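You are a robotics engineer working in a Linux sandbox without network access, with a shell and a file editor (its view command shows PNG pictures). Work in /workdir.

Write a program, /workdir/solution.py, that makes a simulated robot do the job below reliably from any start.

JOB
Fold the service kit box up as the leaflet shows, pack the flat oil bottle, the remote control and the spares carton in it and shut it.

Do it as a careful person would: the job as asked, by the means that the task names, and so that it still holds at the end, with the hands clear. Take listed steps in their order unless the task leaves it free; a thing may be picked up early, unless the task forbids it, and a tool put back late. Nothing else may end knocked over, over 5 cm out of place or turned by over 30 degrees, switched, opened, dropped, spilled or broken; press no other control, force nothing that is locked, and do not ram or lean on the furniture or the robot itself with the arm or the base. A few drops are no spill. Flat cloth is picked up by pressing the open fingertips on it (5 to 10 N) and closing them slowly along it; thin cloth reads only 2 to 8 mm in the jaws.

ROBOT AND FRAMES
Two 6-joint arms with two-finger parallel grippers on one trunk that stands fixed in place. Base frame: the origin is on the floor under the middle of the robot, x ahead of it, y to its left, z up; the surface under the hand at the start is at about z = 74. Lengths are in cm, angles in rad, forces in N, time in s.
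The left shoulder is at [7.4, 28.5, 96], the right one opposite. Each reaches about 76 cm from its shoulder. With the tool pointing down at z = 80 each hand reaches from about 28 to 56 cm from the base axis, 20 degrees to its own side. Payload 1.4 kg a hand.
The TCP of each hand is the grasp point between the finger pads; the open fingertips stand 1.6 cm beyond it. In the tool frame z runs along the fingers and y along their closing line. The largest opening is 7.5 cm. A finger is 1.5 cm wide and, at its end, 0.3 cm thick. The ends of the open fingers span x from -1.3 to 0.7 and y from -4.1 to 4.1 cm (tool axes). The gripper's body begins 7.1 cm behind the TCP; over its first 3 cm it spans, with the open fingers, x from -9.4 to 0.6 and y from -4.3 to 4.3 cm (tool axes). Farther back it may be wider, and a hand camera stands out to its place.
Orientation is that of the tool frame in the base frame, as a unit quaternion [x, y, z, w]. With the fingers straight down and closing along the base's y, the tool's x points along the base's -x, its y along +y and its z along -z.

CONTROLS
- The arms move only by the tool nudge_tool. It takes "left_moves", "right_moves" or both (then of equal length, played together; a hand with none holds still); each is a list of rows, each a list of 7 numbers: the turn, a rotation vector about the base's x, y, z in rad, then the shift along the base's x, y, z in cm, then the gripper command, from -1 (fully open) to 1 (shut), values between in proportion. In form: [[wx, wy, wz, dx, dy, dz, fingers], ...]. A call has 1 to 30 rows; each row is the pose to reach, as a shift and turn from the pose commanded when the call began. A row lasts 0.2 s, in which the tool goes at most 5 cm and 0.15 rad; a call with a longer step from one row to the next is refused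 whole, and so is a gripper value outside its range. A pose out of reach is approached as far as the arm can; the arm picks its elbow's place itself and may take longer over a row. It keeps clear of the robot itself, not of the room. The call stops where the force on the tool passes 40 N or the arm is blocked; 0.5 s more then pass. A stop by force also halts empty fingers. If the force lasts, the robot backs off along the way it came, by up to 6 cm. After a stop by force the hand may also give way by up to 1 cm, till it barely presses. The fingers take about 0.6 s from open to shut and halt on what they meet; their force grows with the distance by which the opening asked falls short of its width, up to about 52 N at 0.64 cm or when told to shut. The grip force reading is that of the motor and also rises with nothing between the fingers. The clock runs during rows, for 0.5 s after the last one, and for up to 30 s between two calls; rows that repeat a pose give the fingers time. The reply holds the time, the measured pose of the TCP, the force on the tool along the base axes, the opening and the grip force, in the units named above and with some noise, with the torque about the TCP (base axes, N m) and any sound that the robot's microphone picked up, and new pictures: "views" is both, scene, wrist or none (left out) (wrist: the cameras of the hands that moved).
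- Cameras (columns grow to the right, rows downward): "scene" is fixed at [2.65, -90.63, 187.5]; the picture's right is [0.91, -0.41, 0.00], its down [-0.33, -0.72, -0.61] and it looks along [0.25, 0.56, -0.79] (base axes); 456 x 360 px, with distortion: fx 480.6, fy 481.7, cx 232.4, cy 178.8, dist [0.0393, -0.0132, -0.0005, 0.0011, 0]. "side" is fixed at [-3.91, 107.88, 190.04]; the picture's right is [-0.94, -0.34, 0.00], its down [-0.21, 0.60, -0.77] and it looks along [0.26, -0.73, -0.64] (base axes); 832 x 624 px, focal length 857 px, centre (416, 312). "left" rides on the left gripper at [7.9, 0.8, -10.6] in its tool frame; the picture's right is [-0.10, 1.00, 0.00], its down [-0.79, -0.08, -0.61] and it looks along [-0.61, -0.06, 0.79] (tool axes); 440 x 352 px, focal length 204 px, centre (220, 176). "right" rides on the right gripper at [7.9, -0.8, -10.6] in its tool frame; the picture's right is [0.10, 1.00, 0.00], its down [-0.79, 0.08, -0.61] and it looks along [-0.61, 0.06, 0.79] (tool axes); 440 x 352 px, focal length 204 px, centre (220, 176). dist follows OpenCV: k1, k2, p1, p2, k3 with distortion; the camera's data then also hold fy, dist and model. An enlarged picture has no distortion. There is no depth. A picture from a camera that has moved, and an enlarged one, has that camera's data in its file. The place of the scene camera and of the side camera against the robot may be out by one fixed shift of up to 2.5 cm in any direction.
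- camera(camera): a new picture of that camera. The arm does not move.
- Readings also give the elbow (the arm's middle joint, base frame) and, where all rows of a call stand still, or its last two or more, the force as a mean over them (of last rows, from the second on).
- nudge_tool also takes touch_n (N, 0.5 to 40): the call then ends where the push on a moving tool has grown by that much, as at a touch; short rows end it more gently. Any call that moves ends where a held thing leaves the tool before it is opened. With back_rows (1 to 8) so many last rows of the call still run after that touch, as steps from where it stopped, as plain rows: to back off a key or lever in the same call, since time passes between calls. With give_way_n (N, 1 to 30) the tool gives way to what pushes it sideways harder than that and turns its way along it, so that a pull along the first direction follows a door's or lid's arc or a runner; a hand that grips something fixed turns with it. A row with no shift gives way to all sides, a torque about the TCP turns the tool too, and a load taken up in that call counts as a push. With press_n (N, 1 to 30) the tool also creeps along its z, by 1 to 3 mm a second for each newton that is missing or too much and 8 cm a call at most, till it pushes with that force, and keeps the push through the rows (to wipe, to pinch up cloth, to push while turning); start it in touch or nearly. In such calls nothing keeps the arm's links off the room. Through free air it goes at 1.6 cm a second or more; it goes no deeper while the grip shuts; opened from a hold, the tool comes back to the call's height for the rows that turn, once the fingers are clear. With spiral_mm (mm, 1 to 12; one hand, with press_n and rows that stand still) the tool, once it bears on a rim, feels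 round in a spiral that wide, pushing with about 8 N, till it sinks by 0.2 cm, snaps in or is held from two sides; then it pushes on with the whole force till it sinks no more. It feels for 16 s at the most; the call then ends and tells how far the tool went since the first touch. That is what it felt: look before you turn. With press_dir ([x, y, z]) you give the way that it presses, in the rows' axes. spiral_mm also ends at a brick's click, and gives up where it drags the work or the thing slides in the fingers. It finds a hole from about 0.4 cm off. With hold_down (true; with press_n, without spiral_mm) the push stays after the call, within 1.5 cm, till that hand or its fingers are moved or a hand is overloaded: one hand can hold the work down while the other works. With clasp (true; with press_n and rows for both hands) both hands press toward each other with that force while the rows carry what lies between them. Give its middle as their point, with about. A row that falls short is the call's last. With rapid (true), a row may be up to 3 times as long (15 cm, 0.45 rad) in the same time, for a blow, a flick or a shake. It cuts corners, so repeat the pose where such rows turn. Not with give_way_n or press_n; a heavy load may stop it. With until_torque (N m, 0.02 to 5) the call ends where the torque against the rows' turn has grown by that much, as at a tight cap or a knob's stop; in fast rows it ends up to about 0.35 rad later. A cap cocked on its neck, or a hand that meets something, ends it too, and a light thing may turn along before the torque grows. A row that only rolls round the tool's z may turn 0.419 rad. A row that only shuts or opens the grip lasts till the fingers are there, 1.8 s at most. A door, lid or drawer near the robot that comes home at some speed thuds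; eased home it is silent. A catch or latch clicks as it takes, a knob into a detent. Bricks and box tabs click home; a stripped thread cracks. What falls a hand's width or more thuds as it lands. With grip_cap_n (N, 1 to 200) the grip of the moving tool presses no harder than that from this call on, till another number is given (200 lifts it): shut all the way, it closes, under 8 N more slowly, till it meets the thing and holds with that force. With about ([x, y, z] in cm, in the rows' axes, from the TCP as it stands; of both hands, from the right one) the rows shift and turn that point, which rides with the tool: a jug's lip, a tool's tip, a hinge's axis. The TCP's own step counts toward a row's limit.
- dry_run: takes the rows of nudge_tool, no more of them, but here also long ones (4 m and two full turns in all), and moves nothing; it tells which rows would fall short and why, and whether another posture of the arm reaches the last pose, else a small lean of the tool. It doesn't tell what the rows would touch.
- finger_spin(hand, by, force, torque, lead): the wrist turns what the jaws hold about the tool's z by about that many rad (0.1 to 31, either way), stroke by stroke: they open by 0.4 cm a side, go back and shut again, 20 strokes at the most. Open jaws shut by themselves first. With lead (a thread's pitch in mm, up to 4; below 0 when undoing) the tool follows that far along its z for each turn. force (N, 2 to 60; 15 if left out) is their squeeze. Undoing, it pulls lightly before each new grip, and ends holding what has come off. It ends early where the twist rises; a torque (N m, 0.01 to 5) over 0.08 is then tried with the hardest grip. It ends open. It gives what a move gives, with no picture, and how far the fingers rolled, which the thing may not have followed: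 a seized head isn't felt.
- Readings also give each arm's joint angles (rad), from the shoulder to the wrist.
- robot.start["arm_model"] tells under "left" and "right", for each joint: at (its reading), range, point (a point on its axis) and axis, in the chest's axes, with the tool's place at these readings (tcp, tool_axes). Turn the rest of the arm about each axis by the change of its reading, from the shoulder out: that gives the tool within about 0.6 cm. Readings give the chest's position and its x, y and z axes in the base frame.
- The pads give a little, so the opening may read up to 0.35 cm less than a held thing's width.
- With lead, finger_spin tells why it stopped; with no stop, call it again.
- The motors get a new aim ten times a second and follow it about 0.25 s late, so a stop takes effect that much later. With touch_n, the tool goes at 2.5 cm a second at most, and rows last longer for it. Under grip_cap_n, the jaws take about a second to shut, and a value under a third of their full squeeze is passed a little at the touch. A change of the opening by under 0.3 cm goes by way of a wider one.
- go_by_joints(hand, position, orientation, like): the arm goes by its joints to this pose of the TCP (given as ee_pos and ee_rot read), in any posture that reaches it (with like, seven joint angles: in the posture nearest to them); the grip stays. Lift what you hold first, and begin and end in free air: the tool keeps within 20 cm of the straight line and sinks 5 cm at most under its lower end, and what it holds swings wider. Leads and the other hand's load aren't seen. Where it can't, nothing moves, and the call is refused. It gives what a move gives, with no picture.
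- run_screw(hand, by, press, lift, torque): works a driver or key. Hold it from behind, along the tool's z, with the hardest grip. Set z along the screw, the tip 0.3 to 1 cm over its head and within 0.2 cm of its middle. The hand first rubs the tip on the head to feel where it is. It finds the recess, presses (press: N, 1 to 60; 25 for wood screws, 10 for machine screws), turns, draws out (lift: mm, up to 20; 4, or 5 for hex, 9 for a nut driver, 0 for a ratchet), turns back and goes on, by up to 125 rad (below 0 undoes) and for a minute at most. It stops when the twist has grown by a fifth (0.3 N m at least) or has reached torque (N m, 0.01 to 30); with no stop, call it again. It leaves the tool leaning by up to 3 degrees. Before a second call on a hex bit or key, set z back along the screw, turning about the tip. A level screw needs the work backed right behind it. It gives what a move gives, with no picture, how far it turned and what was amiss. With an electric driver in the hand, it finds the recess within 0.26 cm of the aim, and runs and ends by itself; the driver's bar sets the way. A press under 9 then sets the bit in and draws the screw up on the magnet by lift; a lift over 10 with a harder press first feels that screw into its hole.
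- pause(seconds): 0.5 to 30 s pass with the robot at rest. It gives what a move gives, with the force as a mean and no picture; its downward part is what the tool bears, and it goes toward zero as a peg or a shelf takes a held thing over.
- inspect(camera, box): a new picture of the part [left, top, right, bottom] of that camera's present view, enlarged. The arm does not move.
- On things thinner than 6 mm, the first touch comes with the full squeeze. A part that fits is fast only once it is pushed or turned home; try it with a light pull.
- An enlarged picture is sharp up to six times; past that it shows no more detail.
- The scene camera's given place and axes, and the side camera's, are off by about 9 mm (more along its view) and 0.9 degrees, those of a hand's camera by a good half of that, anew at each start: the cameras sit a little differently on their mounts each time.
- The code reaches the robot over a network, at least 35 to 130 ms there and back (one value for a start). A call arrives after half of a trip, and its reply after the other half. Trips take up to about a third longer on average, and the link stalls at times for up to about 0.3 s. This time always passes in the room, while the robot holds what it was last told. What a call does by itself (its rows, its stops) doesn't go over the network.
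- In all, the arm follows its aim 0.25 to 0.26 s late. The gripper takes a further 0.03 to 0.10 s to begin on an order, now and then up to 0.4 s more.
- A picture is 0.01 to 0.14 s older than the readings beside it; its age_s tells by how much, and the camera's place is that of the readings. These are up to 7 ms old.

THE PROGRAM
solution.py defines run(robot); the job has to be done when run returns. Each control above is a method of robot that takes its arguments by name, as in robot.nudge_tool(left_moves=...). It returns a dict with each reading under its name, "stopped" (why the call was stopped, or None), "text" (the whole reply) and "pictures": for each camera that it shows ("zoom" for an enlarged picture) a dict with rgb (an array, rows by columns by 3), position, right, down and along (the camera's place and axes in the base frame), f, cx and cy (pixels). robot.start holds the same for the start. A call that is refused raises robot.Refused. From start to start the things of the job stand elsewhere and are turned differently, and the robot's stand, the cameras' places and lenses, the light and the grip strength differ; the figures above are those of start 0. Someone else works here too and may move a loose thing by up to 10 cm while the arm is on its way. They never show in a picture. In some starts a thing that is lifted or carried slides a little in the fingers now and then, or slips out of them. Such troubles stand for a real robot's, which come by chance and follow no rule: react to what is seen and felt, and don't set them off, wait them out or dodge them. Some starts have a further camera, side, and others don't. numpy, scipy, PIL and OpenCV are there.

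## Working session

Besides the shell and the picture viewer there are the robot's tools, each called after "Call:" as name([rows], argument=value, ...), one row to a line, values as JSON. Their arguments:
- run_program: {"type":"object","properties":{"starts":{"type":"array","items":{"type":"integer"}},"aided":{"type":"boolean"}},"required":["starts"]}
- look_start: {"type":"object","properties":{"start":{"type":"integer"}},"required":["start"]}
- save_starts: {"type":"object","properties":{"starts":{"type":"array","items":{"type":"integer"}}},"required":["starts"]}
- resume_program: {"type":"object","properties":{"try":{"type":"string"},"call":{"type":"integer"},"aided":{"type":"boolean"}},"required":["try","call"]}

Start 0 reads:
time_s: 0.0
left_ee_pos: [26.99, 2.6, 97.31]
left_ee_rot: [0.003, 1.0, 0.008, -0.003]
left_ft_force: [-0.2, -0.5, -0.2]
left_ft_torque: [-0.01, 0.01, -0.01]
left_grip_width: 7.49
left_finger_force: 0.1
left_joint angles: [0.827, 0.41, 0.0, 1.356, 1.389, 1.578, 0.82]
left_elbow: [14.5, 20.79, 120.2]
right_ee_pos: [25.79, -58.78, 95.31]
right_ee_rot: [0.003, 1.0, -0.009, -0.001]
right_ft_force: [0.5, -0.1, -0.2]
right_ft_torque: [-0.01, -0.01, 0.0]
right_grip_width: 7.49
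right_finger_force: 0.1
right_joint angles: [-0.866, 0.394, 0.0, 1.459, 1.278, 1.583, -0.862]
right_elbow: [13.91, -39.19, 120.4]
chest position: [0.01, -0.0, 96.01]
chest axes: [[1.0, 0.0, 0.0], [0.0, 1.0, 0.0], [0.0, 0.0, 1.0]]
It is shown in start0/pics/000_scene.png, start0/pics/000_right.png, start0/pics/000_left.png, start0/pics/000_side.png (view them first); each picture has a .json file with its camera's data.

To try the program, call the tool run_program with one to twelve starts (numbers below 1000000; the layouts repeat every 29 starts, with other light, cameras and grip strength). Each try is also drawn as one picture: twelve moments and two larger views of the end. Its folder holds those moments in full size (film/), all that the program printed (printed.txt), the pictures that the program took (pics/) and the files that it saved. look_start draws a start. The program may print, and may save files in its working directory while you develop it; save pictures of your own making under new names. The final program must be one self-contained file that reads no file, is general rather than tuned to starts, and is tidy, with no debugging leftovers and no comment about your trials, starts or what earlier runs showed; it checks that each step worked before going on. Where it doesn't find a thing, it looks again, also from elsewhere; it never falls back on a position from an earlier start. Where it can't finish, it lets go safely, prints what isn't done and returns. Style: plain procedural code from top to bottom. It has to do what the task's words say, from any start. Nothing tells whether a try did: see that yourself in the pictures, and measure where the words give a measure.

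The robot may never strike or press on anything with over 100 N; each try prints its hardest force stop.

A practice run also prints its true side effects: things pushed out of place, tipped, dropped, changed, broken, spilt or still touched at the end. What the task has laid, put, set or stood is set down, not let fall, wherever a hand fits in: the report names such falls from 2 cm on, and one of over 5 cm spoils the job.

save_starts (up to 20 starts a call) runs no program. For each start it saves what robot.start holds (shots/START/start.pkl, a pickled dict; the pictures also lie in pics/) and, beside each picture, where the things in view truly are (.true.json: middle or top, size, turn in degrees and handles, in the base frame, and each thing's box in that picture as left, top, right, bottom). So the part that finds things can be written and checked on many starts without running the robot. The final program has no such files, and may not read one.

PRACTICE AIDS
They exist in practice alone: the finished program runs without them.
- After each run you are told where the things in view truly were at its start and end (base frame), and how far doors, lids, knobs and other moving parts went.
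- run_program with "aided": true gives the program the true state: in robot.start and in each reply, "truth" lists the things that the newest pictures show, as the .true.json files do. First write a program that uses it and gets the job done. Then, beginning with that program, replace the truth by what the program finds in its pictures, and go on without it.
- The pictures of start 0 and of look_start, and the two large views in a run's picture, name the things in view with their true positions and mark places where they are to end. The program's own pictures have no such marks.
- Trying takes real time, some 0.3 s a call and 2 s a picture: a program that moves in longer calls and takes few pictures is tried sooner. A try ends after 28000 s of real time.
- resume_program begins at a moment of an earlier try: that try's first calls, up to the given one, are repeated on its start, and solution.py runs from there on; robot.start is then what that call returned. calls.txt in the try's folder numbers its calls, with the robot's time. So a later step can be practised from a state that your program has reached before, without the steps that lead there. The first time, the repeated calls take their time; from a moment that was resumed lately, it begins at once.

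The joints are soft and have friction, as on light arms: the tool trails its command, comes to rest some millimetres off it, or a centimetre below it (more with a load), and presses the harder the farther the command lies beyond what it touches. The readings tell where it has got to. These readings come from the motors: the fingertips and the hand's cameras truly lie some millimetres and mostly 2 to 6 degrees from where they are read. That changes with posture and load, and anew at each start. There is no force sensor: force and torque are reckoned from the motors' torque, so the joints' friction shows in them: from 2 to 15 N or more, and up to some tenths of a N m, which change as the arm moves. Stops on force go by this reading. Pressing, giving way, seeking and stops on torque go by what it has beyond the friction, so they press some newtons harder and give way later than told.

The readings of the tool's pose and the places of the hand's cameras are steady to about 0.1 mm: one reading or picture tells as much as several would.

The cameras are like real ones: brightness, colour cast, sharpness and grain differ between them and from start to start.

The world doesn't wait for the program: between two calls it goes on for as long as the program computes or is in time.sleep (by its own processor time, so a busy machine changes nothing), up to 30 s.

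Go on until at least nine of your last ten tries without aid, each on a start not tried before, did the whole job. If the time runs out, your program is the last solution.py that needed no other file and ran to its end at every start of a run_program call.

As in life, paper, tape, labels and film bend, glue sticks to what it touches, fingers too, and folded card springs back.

```bash
cd /workdir; ls -laR . | head -60; nproc; free -g; python3 -c "import numpy, scipy, cv2, PIL; print(numpy.__version__, scipy.__version__, cv2.__version__, PIL.__version__)"; python3 --version
```

```text
.:
total 16
drwxr-xr-x  4 agent agent 4096 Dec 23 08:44 .
drwxr-xr-x 22 root  root  4096 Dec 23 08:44 ..
drwxr-xr-x  2 agent agent 4096 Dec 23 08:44 pics
drwxr-xr-x  3 agent agent 4096 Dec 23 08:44 start0

./pics:
total 8
drwxr-xr-x 2 agent agent 4096 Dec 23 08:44 .
drwxr-xr-x 4 agent agent 4096 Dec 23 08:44 ..

./start0:
total 12
drwxr-xr-x 3 agent agent 4096 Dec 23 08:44 .
drwxr-xr-x 4 agent agent 4096 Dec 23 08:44 ..
drwxr-xr-x 2 agent agent 4096 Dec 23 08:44 pics

./start0/pics:
total 1360
drwxr-xr-x 2 agent agent   4096 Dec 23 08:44 .
drwxr-xr-x 3 agent agent   4096 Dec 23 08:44 ..
-rw-r--r-- 1 agent agent    196 Jan  1  1970 000_left.json
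-rw-r--r-- 1 agent agent 234467 Jan  1  1970 000_left.png
-rw-r--r-- 1 agent agent    197 Jan  1  1970 000_right.json
-rw-r--r-- 1 agent agent 193556 Jan  1  1970 000_right.png
-rw-r--r-- 1 agent agent    271 Jan  1  1970 000_scene.json
-rw-r--r-- 1 agent agent 244602 Jan  1  1970 000_scene.png
-rw-r--r-- 1 agent agent    198 Jan  1  1970 000_side.json
-rw-r--r-- 1 agent agent 685000 Jan  1  1970 000_side.png
2
               total        used        free      shared  buff/cache   available
Mem:               3           0           3           0           0           3
Swap:              0           0           0
2.3.5 1.16.1 4.12.0 12.3.0
Python 3.13.15
```

View /workdir/start0/pics/000_scene.png

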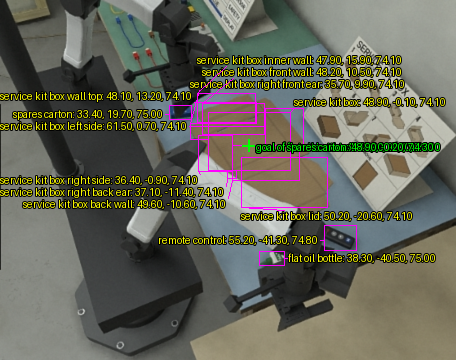

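View /workdir/start0/pics/000_side.png

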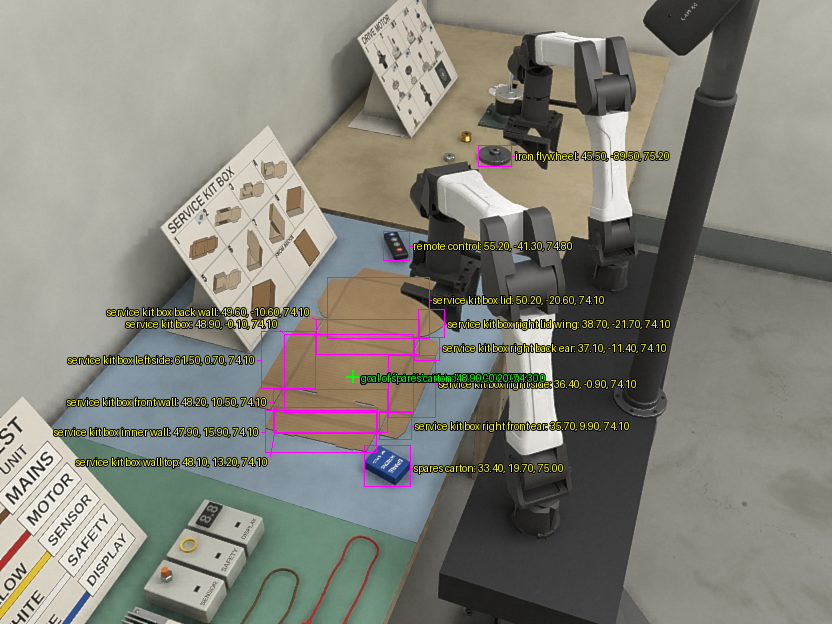

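View /workdir/start0/pics/000_left.png

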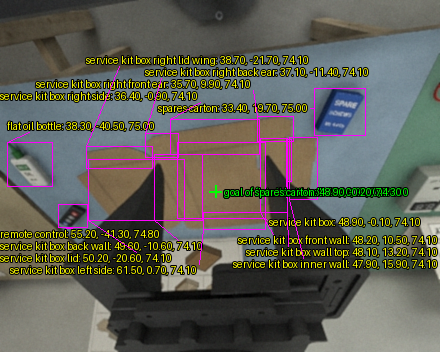

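View /workdir/start0/pics/000_right.png

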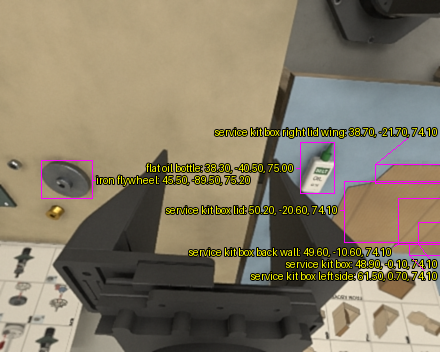

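Call:
save_starts(starts=[0,1,2,3,4,5,6,7,8,9,10,11,12,13,14,15,16,17,18,19])

```text
shots/0: start.pkl, pics/000_scene.true.json, pics/000_right.true.json, pics/000_left.true.json, pics/000_side.true.json
shots/1: start.pkl, pics/000_scene.true.json, pics/000_right.true.json, pics/000_left.true.json, pics/000_side.true.json
shots/2: start.pkl, pics/000_scene.true.json, pics/000_right.true.json, pics/000_left.true.json, pics/000_side.true.json
shots/3: start.pkl, pics/000_scene.true.json, pics/000_right.true.json, pics/000_left.true.json, pics/000_side.true.json
shots/4: start.pkl, pics/000_scene.true.json, pics/000_right.true.json, pics/000_left.true.json, pics/000_side.true.json
shots/5: start.pkl, pics/000_scene.true.json, pics/000_right.true.json, pics/000_left.true.json, pics/000_side.true.json
shots/6: start.pkl, pics/000_scene.true.json, pics/000_right.true.json, pics/000_left.true.json, pics/000_side.true.json
shots/7: start.pkl, pics/000_scene.true.json, pics/000_right.true.json, pics/000_left.true.json, pics/000_side.true.json
shots/8: start.pkl, pics/000_scene.true.json, pics/000_right.true.json, pics/000_left.true.json, pics/000_side.true.json
shots/9: start.pkl, pics/000_scene.true.json, pics/000_right.true.json, pics/000_left.true.json, pics/000_side.true.json
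shots/10: start.pkl, pics/000_scene.true.json, pics/000_right.true.json, pics/000_left.true.json, pics/000_side.true.json
shots/11: start.pkl, pics/000_scene.true.json, pics/000_right.true.json, pics/000_left.true.json, pics/000_side.true.json
shots/12: start.pkl, pics/000_scene.true.json, pics/000_right.true.json, pics/000_left.true.json, pics/000_side.true.json
shots/13: start.pkl, pics/000_scene.true.json, pics/000_right.true.json, pics/000_left.true.json, pics/000_side.true.json
shots/14: start.pkl, pics/000_scene.true.json, pics/000_right.true.json, pics/000_left.true.json, pics/000_side.true.json
shots/15: start.pkl, pics/000_scene.true.json, pics/000_right.true.json, pics/000_left.true.json, pics/000_side.true.json
shots/16: start.pkl, pics/000_scene.true.json, pics/000_right.true.json, pics/000_left.true.json, pics/000_side.true.json
shots/17: start.pkl, pics/000_scene.true.json, pics/000_right.true.json, pics/000_left.true.json, pics/000_side.true.json
shots/18: start.pkl, pics/000_scene.true.json, pics/000_right.true.json, pics/000_left.true.json, pics/000_side.true.json
shots/19: start.pkl, pics/000_scene.true.json, pics/000_right.true.json, pics/000_left.true.json, pics/000_side.true.json
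```

```bash
cd /workdir; cat start0/pics/*.json; ls -R shots | head -40
```

```text
{"position": [19.24, 3.18, 107.95], "right": [0.1044, 0.9944, 0.0148], "down": [0.7896, -0.0919, 0.6066], "along": [0.6046, -0.0516, -0.7948], "f": 204.5, "cx": 220.0, "cy": 176.0, "age_s": 0.051}{"position": [17.91, -59.35, 105.98], "right": [-0.092, 0.9956, -0.0167], "down": [0.7892, 0.0831, 0.6085], "along": [0.6071, 0.0428, -0.7934], "f": 204.5, "cx": 220.0, "cy": 176.0, "age_s": 0.055}{"position": [2.65, -90.63, 187.5], "right": [0.9116, -0.411, 0.0], "down": [-0.326, -0.7231, -0.609], "along": [0.2503, 0.5552, -0.7932], "f": 480.6, "cx": 232.4, "cy": 178.8, "fy": 481.7, "dist": [0.0393, -0.0132, -0.0005, 0.0011, 0], "model": "radial", "age_s": 0.026}{"position": [-3.91, 107.88, 190.04], "right": [-0.9415, -0.3369, 0.0], "down": [-0.2144, 0.5992, -0.7714], "along": [0.2599, -0.7263, -0.6364], "f": 857.2, "cx": 416.0, "cy": 312.0, "age_s": 0.043}shots:
0
1
10
11
12
13
14
15
16
17
18
19
2
3
4
5
6
7
8
9

shots/0:
pics
start.pkl

shots/0/pics:
000_left.json
000_left.png
000_left.true.json
000_right.json
000_right.png
000_right.true.json
000_scene.json
000_scene.png
000_scene.true.json
000_side.json
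000_side.png
000_side.true.json
```

Call:
save_starts(starts=[20,21,22,23,24,25,26,27,28])

```text
shots/20: start.pkl, pics/000_scene.true.json, pics/000_right.true.json, pics/000_left.true.json, pics/000_side.true.json
shots/21: start.pkl, pics/000_scene.true.json, pics/000_right.true.json, pics/000_left.true.json, pics/000_side.true.json
shots/22: start.pkl, pics/000_scene.true.json, pics/000_right.true.json, pics/000_left.true.json, pics/000_side.true.json
shots/23: start.pkl, pics/000_scene.true.json, pics/000_right.true.json, pics/000_left.true.json, pics/000_side.true.json
shots/24: start.pkl, pics/000_scene.true.json, pics/000_right.true.json, pics/000_left.true.json, pics/000_side.true.json
shots/25: start.pkl, pics/000_scene.true.json, pics/000_right.true.json, pics/000_left.true.json, pics/000_side.true.json
shots/26: start.pkl, pics/000_scene.true.json, pics/000_right.true.json, pics/000_left.true.json, pics/000_side.true.json
shots/27: start.pkl, pics/000_scene.true.json, pics/000_right.true.json, pics/000_left.true.json, pics/000_side.true.json
shots/28: start.pkl, pics/000_scene.true.json, pics/000_right.true.json, pics/000_left.true.json, pics/000_side.true.json
```

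```bash
cd /workdir; python3 -c "
import json,pickle
for c in ['scene','side']:
    d=json.load(open(f'shots/0/pics/000_{c}.true.json'))
    print(c)
    if isinstance(d,list):
        for t in d: print(t)
    else: print(d)
s=pickle.load(open('shots/0/start.pkl','rb'))
for k,v in s.items():
    if k!='pictures': print(k,':',v)
for k,v in s['pictures'].items():
    print(k,{a:(b if a!='rgb' else b.shape) for a,b in v.items()})
"
```

```text
scene
{'time_s': 0.0, 'things': [{'name': 'service kit box', 'centre': [48.9, -0.1, 74.1], 'size': [20.3, 16.3, 0.3], 'yaw': -176.0, 'tilt': 0, 'foot_top_z': [74.0, 74.3], 'box': [208, 112, 290, 170]}, {'name': 'flat oil bottle', 'centre': [38.3, -40.5, 75.0], 'size': [3.8, 10.7, 2.0], 'yaw': 87.0, 'tilt': 0, 'foot_top_z': [74.0, 76.0], 'box': [259, 251, 284, 265]}, {'name': 'service kit box inside', 'top': [48.9, -0.2, 74.3], 'size': [17.6, 12.6], 'yaw': -176.0}, {'name': 'remote control', 'centre': [55.2, -41.3, 74.8], 'size': [3.6, 9.6, 1.7], 'yaw': 37.0, 'tilt': 0, 'foot_top_z': [74.0, 75.7], 'box': [324, 225, 356, 250]}, {'name': 'spares carton', 'centre': [33.4, 19.7, 75.0], 'size': [4.4, 6.6, 2.0], 'yaw': 76.0, 'tilt': 0, 'foot_top_z': [74.0, 76.0], 'box': [169, 105, 191, 119]}, {'name': 'service kit box right side', 'centre': [36.4, -0.9, 74.1], 'moves': 'turns', 'axis': [-0.06, 1.0, 0.0], 'pivot': [38.8, -0.7, 74.1], 'now': 0.0, 'shut_open': [90.0, 0.0], 'box': [198, 135, 232, 171]}, {'name': 'service kit box right front ear', 'centre': [35.7, 9.9, 74.1], 'handles': [[36.0, 12.2, 74.1]], 'moves': 'turns', 'axis': [1.0, 0.06, 0.0], 'pivot': [35.8, 6.9, 74.1], 'now': -0.0, 'shut_open': [90.0, 0.0], 'box': [190, 123, 208, 139]}, {'name': 'service kit box right back ear', 'centre': [37.1, -11.4, 74.1], 'handles': [[37.6, -13.4,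 74.1]], 'moves': 'turns', 'axis': [-1.0, -0.06, 0.0], 'pivot': [36.8, -8.7, 74.1], 'now': 0.0, 'shut_open': [90.0, 0.0], 'box': [227, 170, 236, 178]}, {'name': 'service kit box front wall', 'centre': [48.2, 10.5, 74.1], 'moves': 'turns', 'axis': [1.0, 0.06, 0.0], 'pivot': [48.4, 8.1, 74.1], 'now': -0.0, 'shut_open': [90.0, 0.0], 'box': [202, 103, 264, 134]}, {'name': 'service kit box wall top', 'centre': [48.1, 13.2, 74.1], 'moves': 'turns', 'axis': [1.0, 0.06, 0.0], 'pivot': [48.1, 12.9, 74.1], 'now': -0.0, 'shut_open': [90.0, 0.0], 'box': [202, 102, 256, 123]}, {'name': 'service kit box inner wall', 'centre': [47.9, 15.9, 74.1], 'handles': [[47.8, 17.5, 74.1]], 'moves': 'turns', 'axis': [1.0, 0.06, 0.0], 'pivot': [48.0, 13.6, 74.1], 'now': 0.0, 'shut_open': [90.0, 0.0], 'box': [197, 93, 255, 122]}, {'name': 'service kit box back wall', 'centre': [49.6, -10.6, 74.1], 'moves': 'turns', 'axis': [-1.0, -0.06, 0.0], 'pivot': [49.4, -8.2, 74.1], 'now': -0.0, 'shut_open': [90.0, 0.0], 'box': [232, 145, 299, 180]}, {'name': 'service kit box right lid wing', 'centre': [38.7, -21.7, 74.1], 'handles': [[37.5, -22.9, 74.1]], 'moves': 'turns', 'axis': [-0.06, 1.0, 0.0], 'pivot': [40.6, -21.3, 74.1], 'now': 0.0, 'shut_open': [90.0, 0.0]}, {'name': 'service kit box lid', 'centre': [50.2, -20.6, 74.1], 'moves': 'turns', 'axis': [-1.0, -0.06, 0.0], 'pivot': [49.8, -13.0, 74.1], 'now': 0.0, 'shut_open': [90.0, 0.0], 'box': [241, 157, 327, 207]}, {'name': 'iron flywheel', 'centre': [45.5, -89.5, 75.2], 'size': [8.7, 8.8, 2.4], 'yaw': -65.0, 'tilt': 0, 'foot_top_z': [74.0, 76.4]}, {'name': 'service kit box left side', 'centre': [61.5, 0.7, 74.1], 'moves': 'turns', 'axis': [0.06, -1.0, 0.0], 'pivot': [59.0, 0.6, 74.1], 'now': 0.0, 'shut_open': [90.0, 0.0], 'box': [265, 108, 303, 145]}]}
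side
{'time_s': 0.0, 'things': [{'name': 'service kit box', 'centre': [48.9, -0.1, 74.1], 'size': [20.3, 16.3, 0.3], 'yaw': -176.0, 'tilt': 0, 'foot_top_z': [74.0, 74.3], 'box': [284, 334, 413, 412]}, {'name': 'flat oil bottle', 'centre': [38.3, -40.5, 75.0], 'size': [3.8, 10.7, 2.0], 'yaw': 87.0, 'tilt': 0, 'foot_top_z': [74.0, 76.0]}, {'name': 'service kit box inside', 'top': [48.9, -0.2, 74.3], 'size': [17.6, 12.6], 'yaw': -176.0}, {'name': 'remote control', 'centre': [55.2, -41.3, 74.8], 'size': [3.6, 9.6, 1.7], 'yaw': 37.0, 'tilt': 0, 'foot_top_z': [74.0, 75.7], 'box': [383, 231, 409, 260]}, {'name': 'spares carton', 'centre': [33.4, 19.7, 75.0], 'size': [4.4, 6.6, 2.0], 'yaw': 76.0, 'tilt': 0, 'foot_top_z': [74.0, 76.0], 'box': [364, 445, 410, 486]}, {'name': 'service kit box right side', 'centre': [36.4, -0.9, 74.1], 'moves': 'turns', 'axis': [-0.06, 1.0, 0.0], 'pivot': [38.8, -0.7, 74.1], 'now': 0.0, 'shut_open': [90.0, 0.0], 'box': [388, 355, 435, 417]}, {'name': 'service kit box right front ear', 'centre': [35.7, 9.9, 74.1], 'handles': [[36.0, 12.2, 74.1]], 'moves': 'turns', 'axis': [1.0, 0.06, 0.0], 'pivot': [35.8, 6.9, 74.1], 'now': -0.0, 'shut_open': [90.0, 0.0], 'box': [379, 411, 411, 439]}, {'name': 'service kit box right back ear', 'centre': [37.1, -11.4, 74.1], 'handles': [[37.6, -13.4, 74.1]], 'moves': 'turns', 'axis': [-1.0, -0.06, 0.0], 'pivot': [36.8, -8.7, 74.1], 'now': 0.0, 'shut_open': [90.0, 0.0], 'box': [414, 337, 439, 360]}, {'name': 'service kit box front wall', 'centre': [48.2, 10.5, 74.1], 'moves': 'turns', 'axis': [1.0, 0.06, 0.0], 'pivot': [48.4, 8.1, 74.1], 'now': -0.0, 'shut_open': [90.0, 0.0], 'box': [273, 389, 387, 432]}, {'name': 'service kit box wall top', 'centre': [48.1, 13.2, 74.1], 'moves': 'turns', 'axis': [1.0, 0.06, 0.0], 'pivot':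 [48.1, 12.9, 74.1], 'now': -0.0, 'shut_open': [90.0, 0.0], 'box': [274, 407, 377, 433]}, {'name': 'service kit box inner wall', 'centre': [47.9, 15.9, 74.1], 'handles': [[47.8, 17.5, 74.1]], 'moves': 'turns', 'axis': [1.0, 0.06, 0.0], 'pivot': [48.0, 13.6, 74.1], 'now': 0.0, 'shut_open': [90.0, 0.0], 'box': [265, 410, 376, 452]}, {'name': 'service kit box back wall', 'centre': [49.6, -10.6, 74.1], 'moves': 'turns', 'axis': [-1.0, -0.06, 0.0], 'pivot': [49.4, -8.2, 74.1], 'now': -0.0, 'shut_open': [90.0, 0.0], 'box': [316, 319, 419, 354]}, {'name': 'service kit box right lid wing', 'centre': [38.7, -21.7, 74.1], 'handles': [[37.5, -22.9, 74.1]], 'moves': 'turns', 'axis': [-0.06, 1.0, 0.0], 'pivot': [40.6, -21.3, 74.1], 'now': 0.0, 'shut_open': [90.0, 0.0], 'box': [418, 309, 444, 337]}, {'name': 'service kit box lid', 'centre': [50.2, -20.6, 74.1], 'moves': 'turns', 'axis': [-1.0, -0.06, 0.0], 'pivot': [49.8, -13.0, 74.1], 'now': 0.0, 'shut_open': [90.0, 0.0], 'box': [327, 277, 429, 338]}, {'name': 'iron flywheel', 'centre': [45.5, -89.5, 75.2], 'size': [8.7, 8.8, 2.4], 'yaw': -65.0, 'tilt': 0, 'foot_top_z': [74.0, 76.4], 'box': [478, 145, 511, 166]}, {'name': 'service kit box left side', 'centre': [61.5, 0.7, 74.1], 'moves': 'turns', 'axis': [0.06, -1.0, 0.0], 'pivot': [59.0, 0.6, 74.1], 'now': 0.0, 'shut_open': [90.0, 0.0], 'box': [261, 331, 315, 388]}]}
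stopped : None
text : time_s: 0.0
left_ee_pos: [26.99, 2.6, 97.31]
left_ee_rot: [0.003, 1.0, 0.008, -0.003]
left_ft_force: [-0.2, -0.5, -0.2]
left_ft_torque: [-0.01, 0.01, -0.01]
left_grip_width: 7.49
left_finger_force: 0.1
left_joint angles: [0.827, 0.41, 0.0, 1.356, 1.389, 1.578, 0.82]
left_elbow: [14.5, 20.79, 120.2]
right_ee_pos: [25.79, -58.78, 95.31]
right_ee_rot: [0.003, 1.0, -0.009, -0.001]
right_ft_force: [0.5, -0.1, -0.2]
right_ft_torque: [-0.01, -0.01, 0.0]
right_grip_width: 7.49
right_finger_force: 0.1
right_joint angles: [-0.866, 0.394, 0.0, 1.459, 1.278, 1.583, -0.862]
right_elbow: [13.91, -39.19, 120.4]
chest position: [0.01, -0.0, 96.01]
chest axes: [[1.0, 0.0, 0.0], [0.0, 1.0, 0.0], [0.0, 0.0, 1.0]]
time_s : 0.0
left_ee_pos : [26.99, 2.6, 97.31]
left_ee_rot : [0.003, 1.0, 0.008, -0.003]
left_ft_force : [-0.2, -0.5, -0.2]
left_ft_torque : [-0.01, 0.01, -0.01]
left_grip_width : 7.49
left_finger_force : 0.1
left_joint angles : [0.827, 0.41, 0.0, 1.356, 1.389, 1.578, 0.82]
left_elbow : [14.5, 20.79, 120.2]
right_ee_pos : [25.79, -58.78, 95.31]
right_ee_rot : [0.003, 1.0, -0.009, -0.001]
right_ft_force : [0.5, -0.1, -0.2]
right_ft_torque : [-0.01, -0.01, 0.0]
right_grip_width : 7.49
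right_finger_force : 0.1
right_joint angles : [-0.866, 0.394, 0.0, 1.459, 1.278, 1.583, -0.862]
right_elbow : [13.91, -39.19, 120.4]
chest position : [0.01, -0.0, 96.01]
chest axes : [[1.0, 0.0, 0.0], [0.0, 1.0, 0.0], [0.0, 0.0, 1.0]]
arm_model : {'left': {'at': [0.82659, 0.41015, 0.0, 1.35682, 1.38928, 1.57795, 0.821], 'range': [[-2.58309, 3.01942], [-1.53589, 2.05949], [0.0, 0.0], [0.03491, 3.05433], [-1.53589, 1.53589], [0.03491, 3.10669], [-2.05949, 2.05949]], 'point': [[6.0, 30.0, -4.09], [7.35, 28.53, 0.0], [7.35, 28.53, 0.0], [14.48, 20.78, 24.21], [31.55, 2.24, 25.32], [34.16, -0.58, 17.86], [31.47, 2.38, 14.39]], 'axis': [[0.0, 0.0, -1.0], [0.7356, 0.6774, 0.0], [0.0, 0.0, 0.0], [0.7356, 0.6774, 0.0], [0.7356, 0.6774, 0.0], [0.6773, -0.7355, -0.0148], [0.0047, -0.0158, 0.9999]], 'slides': [False, False, False, False, False, False, False], 'tcp': [27.0, 2.61, 1.31], 'tool_axes': [[-1.0, 0.0056, 0.0048], [0.0057, 0.9999, 0.0157], [-0.0047, 0.0158, -0.9999]]}, 'right': {'at': [-0.86603, 0.39392, 0.0, 1.45857, 1.27776, 1.58371, -0.86167], 'range': [[-2.58309, 3.01942], [-1.53589, 2.05949], [0.0, 0.0], [0.03491, 3.05433], [-1.53589, 1.53589], [0.03491, 3.10669], [-2.05949, 2.05949]], 'point': [[6.0, -30.0, -4.09], [7.3, -31.52, 0.0], [7.3, -31.52, 0.0], [13.86, -39.24, 24.38], [30.19, -58.44, 23.33], [32.8, -61.51, 15.98], [30.23, -58.56, 12.4]], 'axis': [[0.0, 0.0, 1.0], [0.7617, 0.6479, 0.0], [0.0, 0.0, 0.0], [0.7617, 0.6479, 0.0], [0.7617, 0.6479, 0.0], [-0.6478, 0.7617, -0.0115], [-0.0024, -0.0171, -0.9999]], 'slides': [False, False, False, False, False, False, False], 'tcp': [25.8, -58.77, -0.68], 'tool_axes': [[-1.0, 0.0045, 0.0023], [0.0044, 0.9998, -0.0171], [-0.0024, -0.0171, -0.9999]]}}
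scene {'position': array([  2.65, -90.63, 187.5 ]), 'right': array([ 0.9116, -0.411 ,  0.    ]), 'down': array([-0.326 , -0.7231, -0.609 ]), 'along': array([ 0.2503,  0.5552, -0.7932]), 'f': 480.6, 'cx': 232.4, 'cy': 178.8, 'fy': 481.7, 'dist': array([ 0.0393, -0.0132, -0.0005,  0.0011,  0.    ]), 'model': 'radial', 'age_s': 0.026, 'rgb': (360, 456, 3)}
right {'position': array([ 17.91, -59.35, 105.98]), 'right': array([-0.092 ,  0.9956, -0.0167]), 'down': array([0.7892, 0.0831, 0.6085]), 'along': array([ 0.6071,  0.0428, -0.7934]), 'f': 204.5, 'cx': 220.0, 'cy': 176.0, 'age_s': 0.055, 'rgb': (352, 440, 3)}
left {'position': array([ 19.24,   3.18, 107.95]), 'right': array([0.1044, 0.9944, 0.0148]), 'down': array([ 0.7896, -0.0919,  0.6066]), 'along': array([ 0.6046, -0.0516, -0.7948]), 'f': 204.5, 'cx': 220.0, 'cy': 176.0, 'age_s': 0.051, 'rgb': (352, 440, 3)}
side {'position': array([ -3.91, 107.88, 190.04]), 'right': array([-0.9415, -0.3369,  0.    ]), 'down': array([-0.2144,  0.5992, -0.7714]), 'along': array([ 0.2599, -0.7263, -0.6364]), 'f': 857.2, 'cx': 416.0, 'cy': 312.0, 'age_s': 0.043, 'rgb': (624, 832, 3)}
```

View /workdir/shots/0/pics/000_side.png

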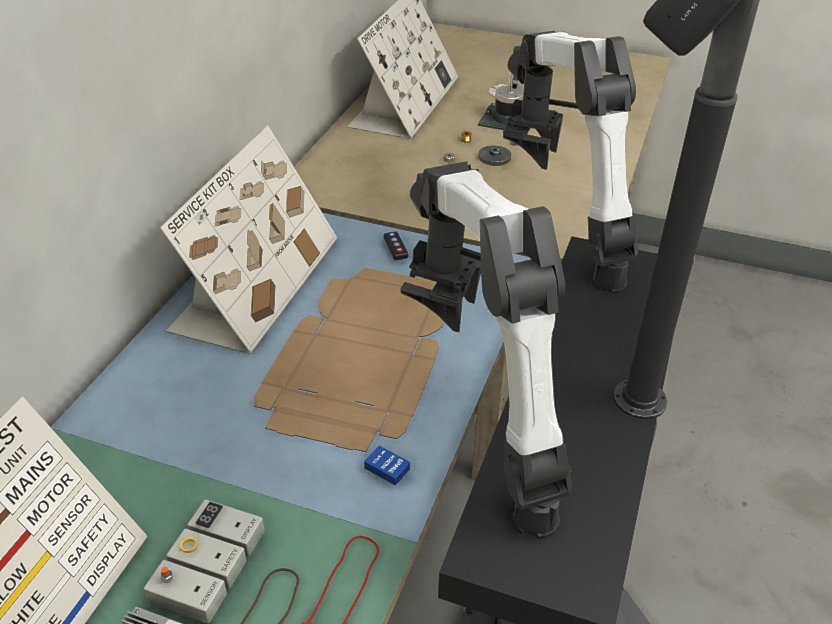

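```bash
cd /workdir; cat > solution.py <<'EOF'
import numpy as np
from PIL import Image
def run(robot):
    def sv(r,n,k='zoom'):
        Image.fromarray(r['pictures'][k]['rgb']).save(n+'.png')
        print(n,{a:(b if a!='rgb' else b.shape) for a,b in r['pictures'][k].items()})
    sv(robot.inspect(camera='side',box=[155,120,345,355]),'leaf_side')
    sv(robot.inspect(camera='scene',box=[295,50,456,220]),'leaf_scene')
    sv(robot.inspect(camera='side',box=[245,260,455,460]),'blank_side')
    sv(robot.inspect(camera='scene',box=[180,85,340,215]),'blank_scene')
    r=robot.inspect(camera='side',box=[180,190,260,270]); sv(r,'l1')
    print(r['text']); print(r.keys())
    sv(robot.inspect(camera='side',box=[230,150,310,230]),'l2')
    sv(robot.inspect(camera='side',box=[205,225,295,325]),'l3')
    sv(robot.inspect(camera='side',box=[255,180,335,270]),'l4')
EOF
python3 - <<'EOF'
import json,pickle,glob,numpy as np
for s in range(29):
    T={}
    for f in glob.glob(f'shots/{s}/pics/*.true.json'):
        for t in json.load(open(f))['things']: T[t['name']]=t
    st=pickle.load(open(f'shots/{s}/start.pkl','rb'))
    g=lambda n:(T[n]['centre'],T[n]['yaw'],T[n]['size']) if n in T else None
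    print(s,list(st['pictures']),'\n  box',g('service kit box'),'\n  oil',g('flat oil bottle'),'rem',g('remote control'),'cart',g('spares carton'),'\n  ',st['left_ee_pos'],st['right_ee_pos'],st['chest position'],st['pictures']['scene']['position'],[n for n in T if not n.startswith('service') and n not in('flat oil bottle','remote control','spares carton')])
EOF
```

```text
0 ['scene', 'right', 'left', 'side'] 
  box ([48.9, -0.1, 74.1], -176.0, [20.3, 16.3, 0.3]) 
  oil ([38.3, -40.5, 75.0], 87.0, [3.8, 10.7, 2.0]) rem ([55.2, -41.3, 74.8], 37.0, [3.6, 9.6, 1.7]) cart ([33.4, 19.7, 75.0], 76.0, [4.4, 6.6, 2.0]) 
   [26.99, 2.6, 97.31] [25.79, -58.78, 95.31] [0.01, -0.0, 96.01] [  2.65 -90.63 187.5 ] ['iron flywheel']
1 ['scene', 'right', 'left', 'side'] 
  box ([47.8, 7.6, 74.1], 152.0, [20.3, 16.3, 0.3]) 
  oil ([37.1, -31.6, 75.0], -77.0, [3.8, 10.7, 2.0]) rem ([54.3, -29.3, 74.8], 152.0, [3.6, 9.6, 1.7]) cart ([39.7, 40.6, 75.0], -98.0, [4.4, 6.6, 2.0]) 
   [31.18, 11.64, 98.09] [29.95, -14.68, 100.14] [-0.02, 0.0, 96.0] [ 11.77  71.73 143.13] []
2 ['scene', 'right', 'left', 'side'] 
  box ([40.8, -7.7, 74.1], -23.0, [20.3, 16.3, 0.3]) 
  oil ([50.7, -31.5, 75.0], -105.0, [3.8, 10.7, 2.0]) rem ([65.4, -14.6, 74.8], 118.0, [3.6, 9.6, 1.7]) cart ([32.8, 39.2, 75.0], -15.0, [4.4, 6.6, 2.0]) 
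   [25.12, 11.06, 101.69] [34.63, -18.88, 95.22] [-0.0, -0.01, 96.01] [ 64.68  63.24 147.1 ] []
3 ['scene', 'right', 'left', 'side'] 
  box ([46.6, -1.6, 74.1], 11.0, [20.3, 16.3, 0.3]) 
  oil ([39.4, -27.7, 75.0], 108.0, [3.8, 10.7, 2.0]) rem ([56.3, -26.2, 74.8], -169.0, [3.6, 9.6, 1.7]) cart ([48.0, 41.8, 75.0], 125.0, [4.4, 6.6, 2.0]) 
   [31.25, 11.44, 95.22] [25.33, -47.6, 99.31] [0.02, -0.0, 95.99] [ 77.11  49.49 162.57] []
4 ['scene', 'right', 'left', 'side'] 
  box ([46.8, 1.0, 74.1], -4.0, [20.3, 16.3, 0.3]) 
  oil ([44.3, -25.2, 75.0], 159.0, [3.8, 10.7, 2.0]) rem ([76.1, -19.7, 74.8], -80.0, [3.6, 9.6, 1.7]) cart ([48.8, 39.9, 75.0], -19.0, [4.4, 6.6, 2.0]) 
   [25.81, 8.69, 98.89] [32.63, -52.29, 95.19] [-0.01, -0.01, 96.01] [ 38.66  63.53 156.09] ['iron flywheel']
5 ['scene', 'right', 'left', 'side'] 
  box ([44.8, -10.8, 74.1], -5.0, [20.3, 16.3, 0.3]) 
  oil ([35.2, -37.0, 75.0], 23.0, [3.8, 10.7, 2.0]) rem ([65.1, -43.8, 74.8], -157.0, [3.6, 9.6, 1.7]) cart ([34.3, 33.0, 75.0], 34.0, [4.4, 6.6, 2.0]) 
   [26.73, 5.79, 100.67] [27.98, -27.76, 99.21] [0.0, -0.02, 96.0] [ 71.89 -59.52 163.02] []
6 ['scene', 'right', 'left', 'side'] 
  box ([48.4, -14.9, 74.1], -3.0, [20.3, 16.3, 0.3]) 
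  oil ([48.4, -36.0, 75.1], 0.0, [3.8, 10.7, 2.0]) rem ([58.5, -37.7, 74.8], -82.0, [3.6, 9.6, 1.7]) cart ([30.1, 27.9, 75.0], -66.0, [4.4, 6.6, 2.0]) 
   [27.38, 1.49, 95.33] [30.09, -25.45, 95.11] [0.0, 0.01, 96.01] [ 14.59  66.55 140.71] []
7 ['scene', 'right', 'left', 'side'] 
  box ([41.3, -7.9, 74.1], -10.0, [20.3, 16.3, 0.3]) 
  oil ([42.3, -39.9, 75.0], 101.0, [3.8, 10.7, 2.0]) rem ([30.0, -34.9, 74.8], -107.0, [3.6, 9.6, 1.7]) cart ([30.3, 27.5, 75.0], -177.0, [4.4, 6.6, 2.0]) 
   [27.13, 3.02, 95.26] [35.12, -24.93, 95.21] [0.01, -0.01, 96.0] [ 14.19 102.95 152.61] []
8 ['scene', 'right', 'left', 'side'] 
  box ([46.2, -12.2, 74.1], 16.0, [20.3, 16.3, 0.3]) 
  oil ([32.3, -36.2, 75.0], -27.0, [3.8, 10.7, 2.0]) rem ([57.0, -36.5, 74.8], 95.0, [3.6, 9.6, 1.7]) cart ([37.7, 32.2, 75.0], -124.0, [4.4, 6.6, 2.0]) 
   [27.35, 1.6, 95.3] [34.0, -26.95, 95.17] [0.01, -0.0, 96.0] [ 50.72  60.72 151.79] []
9 ['scene', 'right', 'left', 'side'] 
  box ([41.1, -7.5, 74.1], -7.0, [20.3, 16.3, 0.3]) 
  oil ([39.0, -33.7, 75.0], -113.0, [3.8, 10.7, 2.0]) rem ([55.6, -32.0, 74.8], 30.0, [3.6, 9.6, 1.7]) cart ([44.3, 31.9, 75.0], 162.0, [4.4, 6.6, 2.0]) 
   [27.18, 3.38, 95.26] [35.21, -26.64, 95.23] [0.02, -0.01, 96.01] [ 61.12  56.66 151.61] []
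10 ['scene', 'right', 'left', 'side'] 
  box ([45.5, -19.4, 74.1], -30.0, [20.3, 16.3, 0.3]) 
  oil ([43.0, -46.3, 75.0], 85.0, [3.8, 10.7, 2.0]) rem ([64.0, -44.0, 74.8], 3.0, [3.6, 9.6, 1.7]) cart ([52.6, 27.1, 75.0], -137.0, [4.4, 6.6, 2.0]) 
   [27.39, 0.14, 95.3] [32.3, -32.77, 100.69] [0.02, 0.0, 96.0] [ -12.36 -137.83  173.12] []
11 ['scene', 'right', 'left', 'side'] 
  box ([33.7, -17.7, 74.1], -24.0, [20.3, 16.3, 0.3]) 
  oil ([41.4, -55.2, 75.0], 158.0, [3.8, 10.7, 2.0]) rem ([54.9, -40.0, 74.8], 40.0, [3.6, 9.6, 1.7]) cart ([40.1, 21.8, 75.0], -42.0, [4.4, 6.6, 2.0]) 
   [27.03, -3.24, 95.4] [30.51, -40.08, 100.8] [0.02, -0.0, 96.0] [  -4.1  -108.34  167.78] []
12 ['scene', 'right', 'left', 'side'] 
  box ([39.0, -18.0, 74.1], -34.0, [20.3, 16.3, 0.3]) 
  oil ([25.2, -40.1, 75.0], 148.0, [3.8, 10.7, 2.0]) rem ([58.5, -38.9, 74.8], -55.0, [3.6, 9.6, 1.7]) cart ([56.5, 19.2, 75.0], 0.0, [4.4, 6.6, 2.0]) 
   [27.35, -1.2, 95.36] [25.1, -30.19, 102.23] [0.0, 0.01, 96.0] [ 74.15  32.88 155.31] []
13 ['scene', 'right', 'left', 'side'] 
  box ([41.3, -12.5, 74.1], 5.0, [20.3, 16.3, 0.3]) 
  oil ([47.3, -35.9, 75.0], -123.0, [3.8, 10.7, 2.0]) rem ([70.9, -25.4, 74.8], 51.0, [3.6, 9.6, 1.7]) cart ([64.3, 30.0, 75.0], -40.0, [4.4, 6.6, 2.0]) 
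   [32.58, 7.78, 95.23] [28.54, -17.06, 101.17] [0.0, 0.02, 96.0] [  -7.56 -124.54  179.65] []
14 ['scene', 'right', 'left', 'side'] 
  box ([47.6, -1.7, 74.1], -3.0, [20.3, 16.3, 0.3]) 
  oil ([28.5, -24.2, 75.0], 167.0, [3.8, 10.7, 2.0]) rem ([38.6, -27.3, 74.8], 150.0, [3.6, 9.6, 1.7]) cart ([34.5, 36.1, 75.0], 168.0, [4.4, 6.6, 2.0]) 
   [31.46, 11.66, 95.32] [33.52, -20.81, 95.36] [-0.01, 0.0, 96.03] [ 62.43  54.41 151.71] []
15 ['scene', 'right', 'left', 'side'] 
  box ([47.0, -3.3, 74.1], 10.0, [20.3, 16.3, 0.3]) 
  oil ([45.6, -27.3, 75.0], 63.0, [3.8, 10.7, 2.0]) rem ([63.9, -25.0, 74.8], -162.0, [3.6, 9.6, 1.7]) cart ([72.3, 28.3, 75.0], -117.0, [4.4, 6.6, 2.0]) 
   [26.38, 6.92, 97.69] [33.68, -20.73, 95.24] [-0.01, -0.01, 95.99] [ 19.6   88.25 161.89] []
16 ['scene', 'right', 'left', 'side'] 
  box ([49.7, -14.3, 74.1], 5.0, [20.3, 16.3, 0.3]) 
  oil ([41.7, -41.0, 75.0], 180.0, [3.8, 10.7, 2.0]) rem ([53.2, -39.0, 74.8], 79.0, [3.6, 9.6, 1.7]) cart ([49.3, 28.2, 75.0], -173.0, [4.4, 6.6, 2.0]) 
   [27.35, 0.42, 95.3] [24.73, -59.38, 95.26] [-0.01, -0.0, 95.99] [ 32.32 -73.11 160.5 ] []
17 ['scene', 'right', 'left', 'side'] 
  box ([45.3, -8.2, 74.1], -7.0, [20.3, 16.3, 0.3]) 
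  oil ([37.4, -34.8, 75.0], -87.0, [3.8, 10.7, 2.0]) rem ([60.0, -34.1, 74.8], 91.0, [3.6, 9.6, 1.7]) cart ([36.9, 25.2, 75.0], -63.0, [4.4, 6.6, 2.0]) 
   [27.31, 1.73, 95.4] [31.01, -24.3, 98.64] [0.01, -0.01, 95.99] [  1.99 -63.8  137.39] []
18 ['scene', 'right', 'left', 'side'] 
  box ([47.5, -9.7, 74.1], 22.0, [20.3, 16.3, 0.3]) 
  oil ([41.0, -34.3, 75.0], -98.0, [3.8, 10.7, 2.0]) rem ([65.9, -32.5, 74.8], 118.0, [3.6, 9.6, 1.7]) cart ([60.0, 38.2, 75.0], -22.0, [4.4, 6.6, 2.0]) 
   [26.85, 4.79, 95.28] [31.19, -24.11, 99.52] [-0.02, -0.0, 96.01] [ 28.53  76.22 144.73] []
19 ['scene', 'right', 'left', 'side'] 
  box ([38.1, 8.0, 74.1], 169.0, [20.3, 16.3, 0.3]) 
  oil ([37.4, -36.7, 75.0], -6.0, [3.8, 10.7, 2.0]) rem ([53.7, -28.5, 74.8], -50.0, [3.6, 9.6, 1.7]) cart ([51.4, 33.3, 75.0], -1.0, [4.4, 6.6, 2.0]) 
   [31.83, 10.48, 97.6] [29.44, -15.54, 98.9] [0.01, -0.0, 95.99] [ 79.34  37.64 157.46] []
20 ['scene', 'right', 'left', 'side'] 
  box ([43.0, -7.5, 74.1], 20.0, [20.3, 16.3, 0.3]) 
  oil ([37.0, -33.1, 75.0], 134.0, [3.8, 10.7, 2.0]) rem ([64.7, -29.6, 74.8], -19.0, [3.6, 9.6, 1.7]) cart ([41.6, 41.1, 75.0], -154.0, [4.4, 6.6, 2.0]) 
   [26.64, 5.75, 95.23] [29.49, -15.5, 98.27] [-0.0, -0.01, 96.0] [   9.4  -116.73  201.16] []
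21 ['scene', 'right', 'left', 'side'] 
  box ([51.2, -11.6, 74.1], 32.0, [20.3, 16.3, 0.3]) 
  oil ([44.4, -39.0, 75.0], -172.0, [3.8, 10.7, 2.0]) rem ([69.2, -38.4, 74.8], -81.0, [3.6, 9.6, 1.7]) cart ([49.0, 27.9, 75.0], 100.0, [4.4, 6.6, 2.0]) 
   [26.89, 5.27, 95.24] [26.02, -58.52, 95.29] [-0.01, 0.01, 95.99] [ 27.35 -87.7  191.13] ['red lead']
22 ['scene', 'right', 'left', 'side'] 
  box ([41.1, 8.3, 74.1], -173.0, [20.3, 16.3, 0.3]) 
  oil ([66.3, -25.1, 75.0], -105.0, [3.8, 10.7, 2.0]) rem ([48.2, -31.6, 74.8], 36.0, [3.6, 9.6, 1.7]) cart ([39.1, 35.6, 75.0], 65.0, [4.4, 6.6, 2.0]) 
   [30.43, 13.65, 98.97] [30.88, -12.38, 97.36] [-0.01, -0.01, 95.98] [ 20.99  71.08 135.49] []
23 ['scene', 'right', 'left', 'side'] 
  box ([38.4, -16.5, 74.1], -4.0, [20.3, 16.3, 0.3]) 
  oil ([30.4, -47.3, 75.0], 116.0, [3.8, 10.7, 2.0]) rem ([46.7, -41.6, 74.8], -79.0, [3.6, 9.6, 1.7]) cart ([46.7, 23.0, 75.0], -159.0, [4.4, 6.6, 2.0]) 
   [27.12, -2.44, 95.45] [28.13, -35.32, 95.21] [-0.0, 0.01, 96.03] [ 31.    62.45 131.18] []
24 ['scene', 'right', 'left', 'side'] 
  box ([46.2, -6.3, 74.1], -14.0, [20.3, 16.3, 0.3]) 
  oil ([50.8, -44.7, 75.0], -162.0, [3.8, 10.7, 2.0]) rem ([49.3, -32.3, 74.8], -111.0, [3.6, 9.6, 1.7]) cart ([52.9, 37.3, 75.0], 112.0, [4.4, 6.6, 2.0]) 
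   [32.14, 8.53, 95.35] [27.91, -57.22, 95.37] [-0.0, 0.01, 96.0] [  3.52 -49.88 166.25] []
25 ['scene', 'right', 'left', 'side'] 
  box ([50.3, -16.5, 74.1], 1.0, [20.3, 16.3, 0.3]) 
  oil ([38.0, -40.3, 75.0], -55.0, [3.8, 10.7, 2.0]) rem ([58.1, -43.2, 74.8], -102.0, [3.6, 9.6, 1.7]) cart ([52.1, 20.9, 75.0], -111.0, [4.4, 6.6, 2.0]) 
   [26.93, 3.77, 95.3] [32.84, -29.2, 95.18] [0.0, -0.02, 96.01] [ 81.53 -40.45 161.18] []
26 ['scene', 'right', 'left', 'side'] 
  box ([52.7, 5.4, 74.1], 33.0, [20.3, 16.3, 0.3]) 
  oil ([48.0, -24.1, 75.0], 152.0, [3.8, 10.7, 2.0]) rem ([60.8, -22.4, 74.8], 107.0, [3.6, 9.6, 1.7]) cart ([71.5, 45.0, 75.0], 120.0, [4.4, 6.6, 2.0]) 
   [33.47, 20.62, 98.37] [33.71, -50.95, 95.21] [-0.0, -0.0, 96.01] [ 72.03 -82.02 139.37] ['iron flywheel']
27 ['scene', 'right', 'left', 'side'] 
  box ([37.8, -1.9, 74.1], 20.0, [20.3, 16.3, 0.3]) 
  oil ([40.1, -39.2, 75.0], -120.0, [3.8, 10.7, 2.0]) rem ([61.6, -24.4, 74.8], 15.0, [3.6, 9.6, 1.7]) cart ([56.7, 36.7, 75.0], -85.0, [4.4, 6.6, 2.0]) 
   [26.56, 7.11, 99.55] [29.85, -14.94, 99.13] [0.01, -0.01, 96.0] [ 71.01  76.57 185.58] []
28 ['scene', 'right', 'left', 'side'] 
  box ([44.3, -2.1, 74.1], -14.0, [20.3, 16.3, 0.3]) 
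  oil ([41.6, -30.6, 75.0], 89.0, [3.8, 10.7, 2.0]) rem ([33.3, -23.2, 74.8], 75.0, [3.6, 9.6, 1.7]) cart ([41.1, 36.1, 75.0], 19.0, [4.4, 6.6, 2.0]) 
   [26.62, 5.67, 99.92] [27.66, -18.63, 101.93] [0.01, -0.01, 95.99] [  5.47  60.48 143.99] []
```

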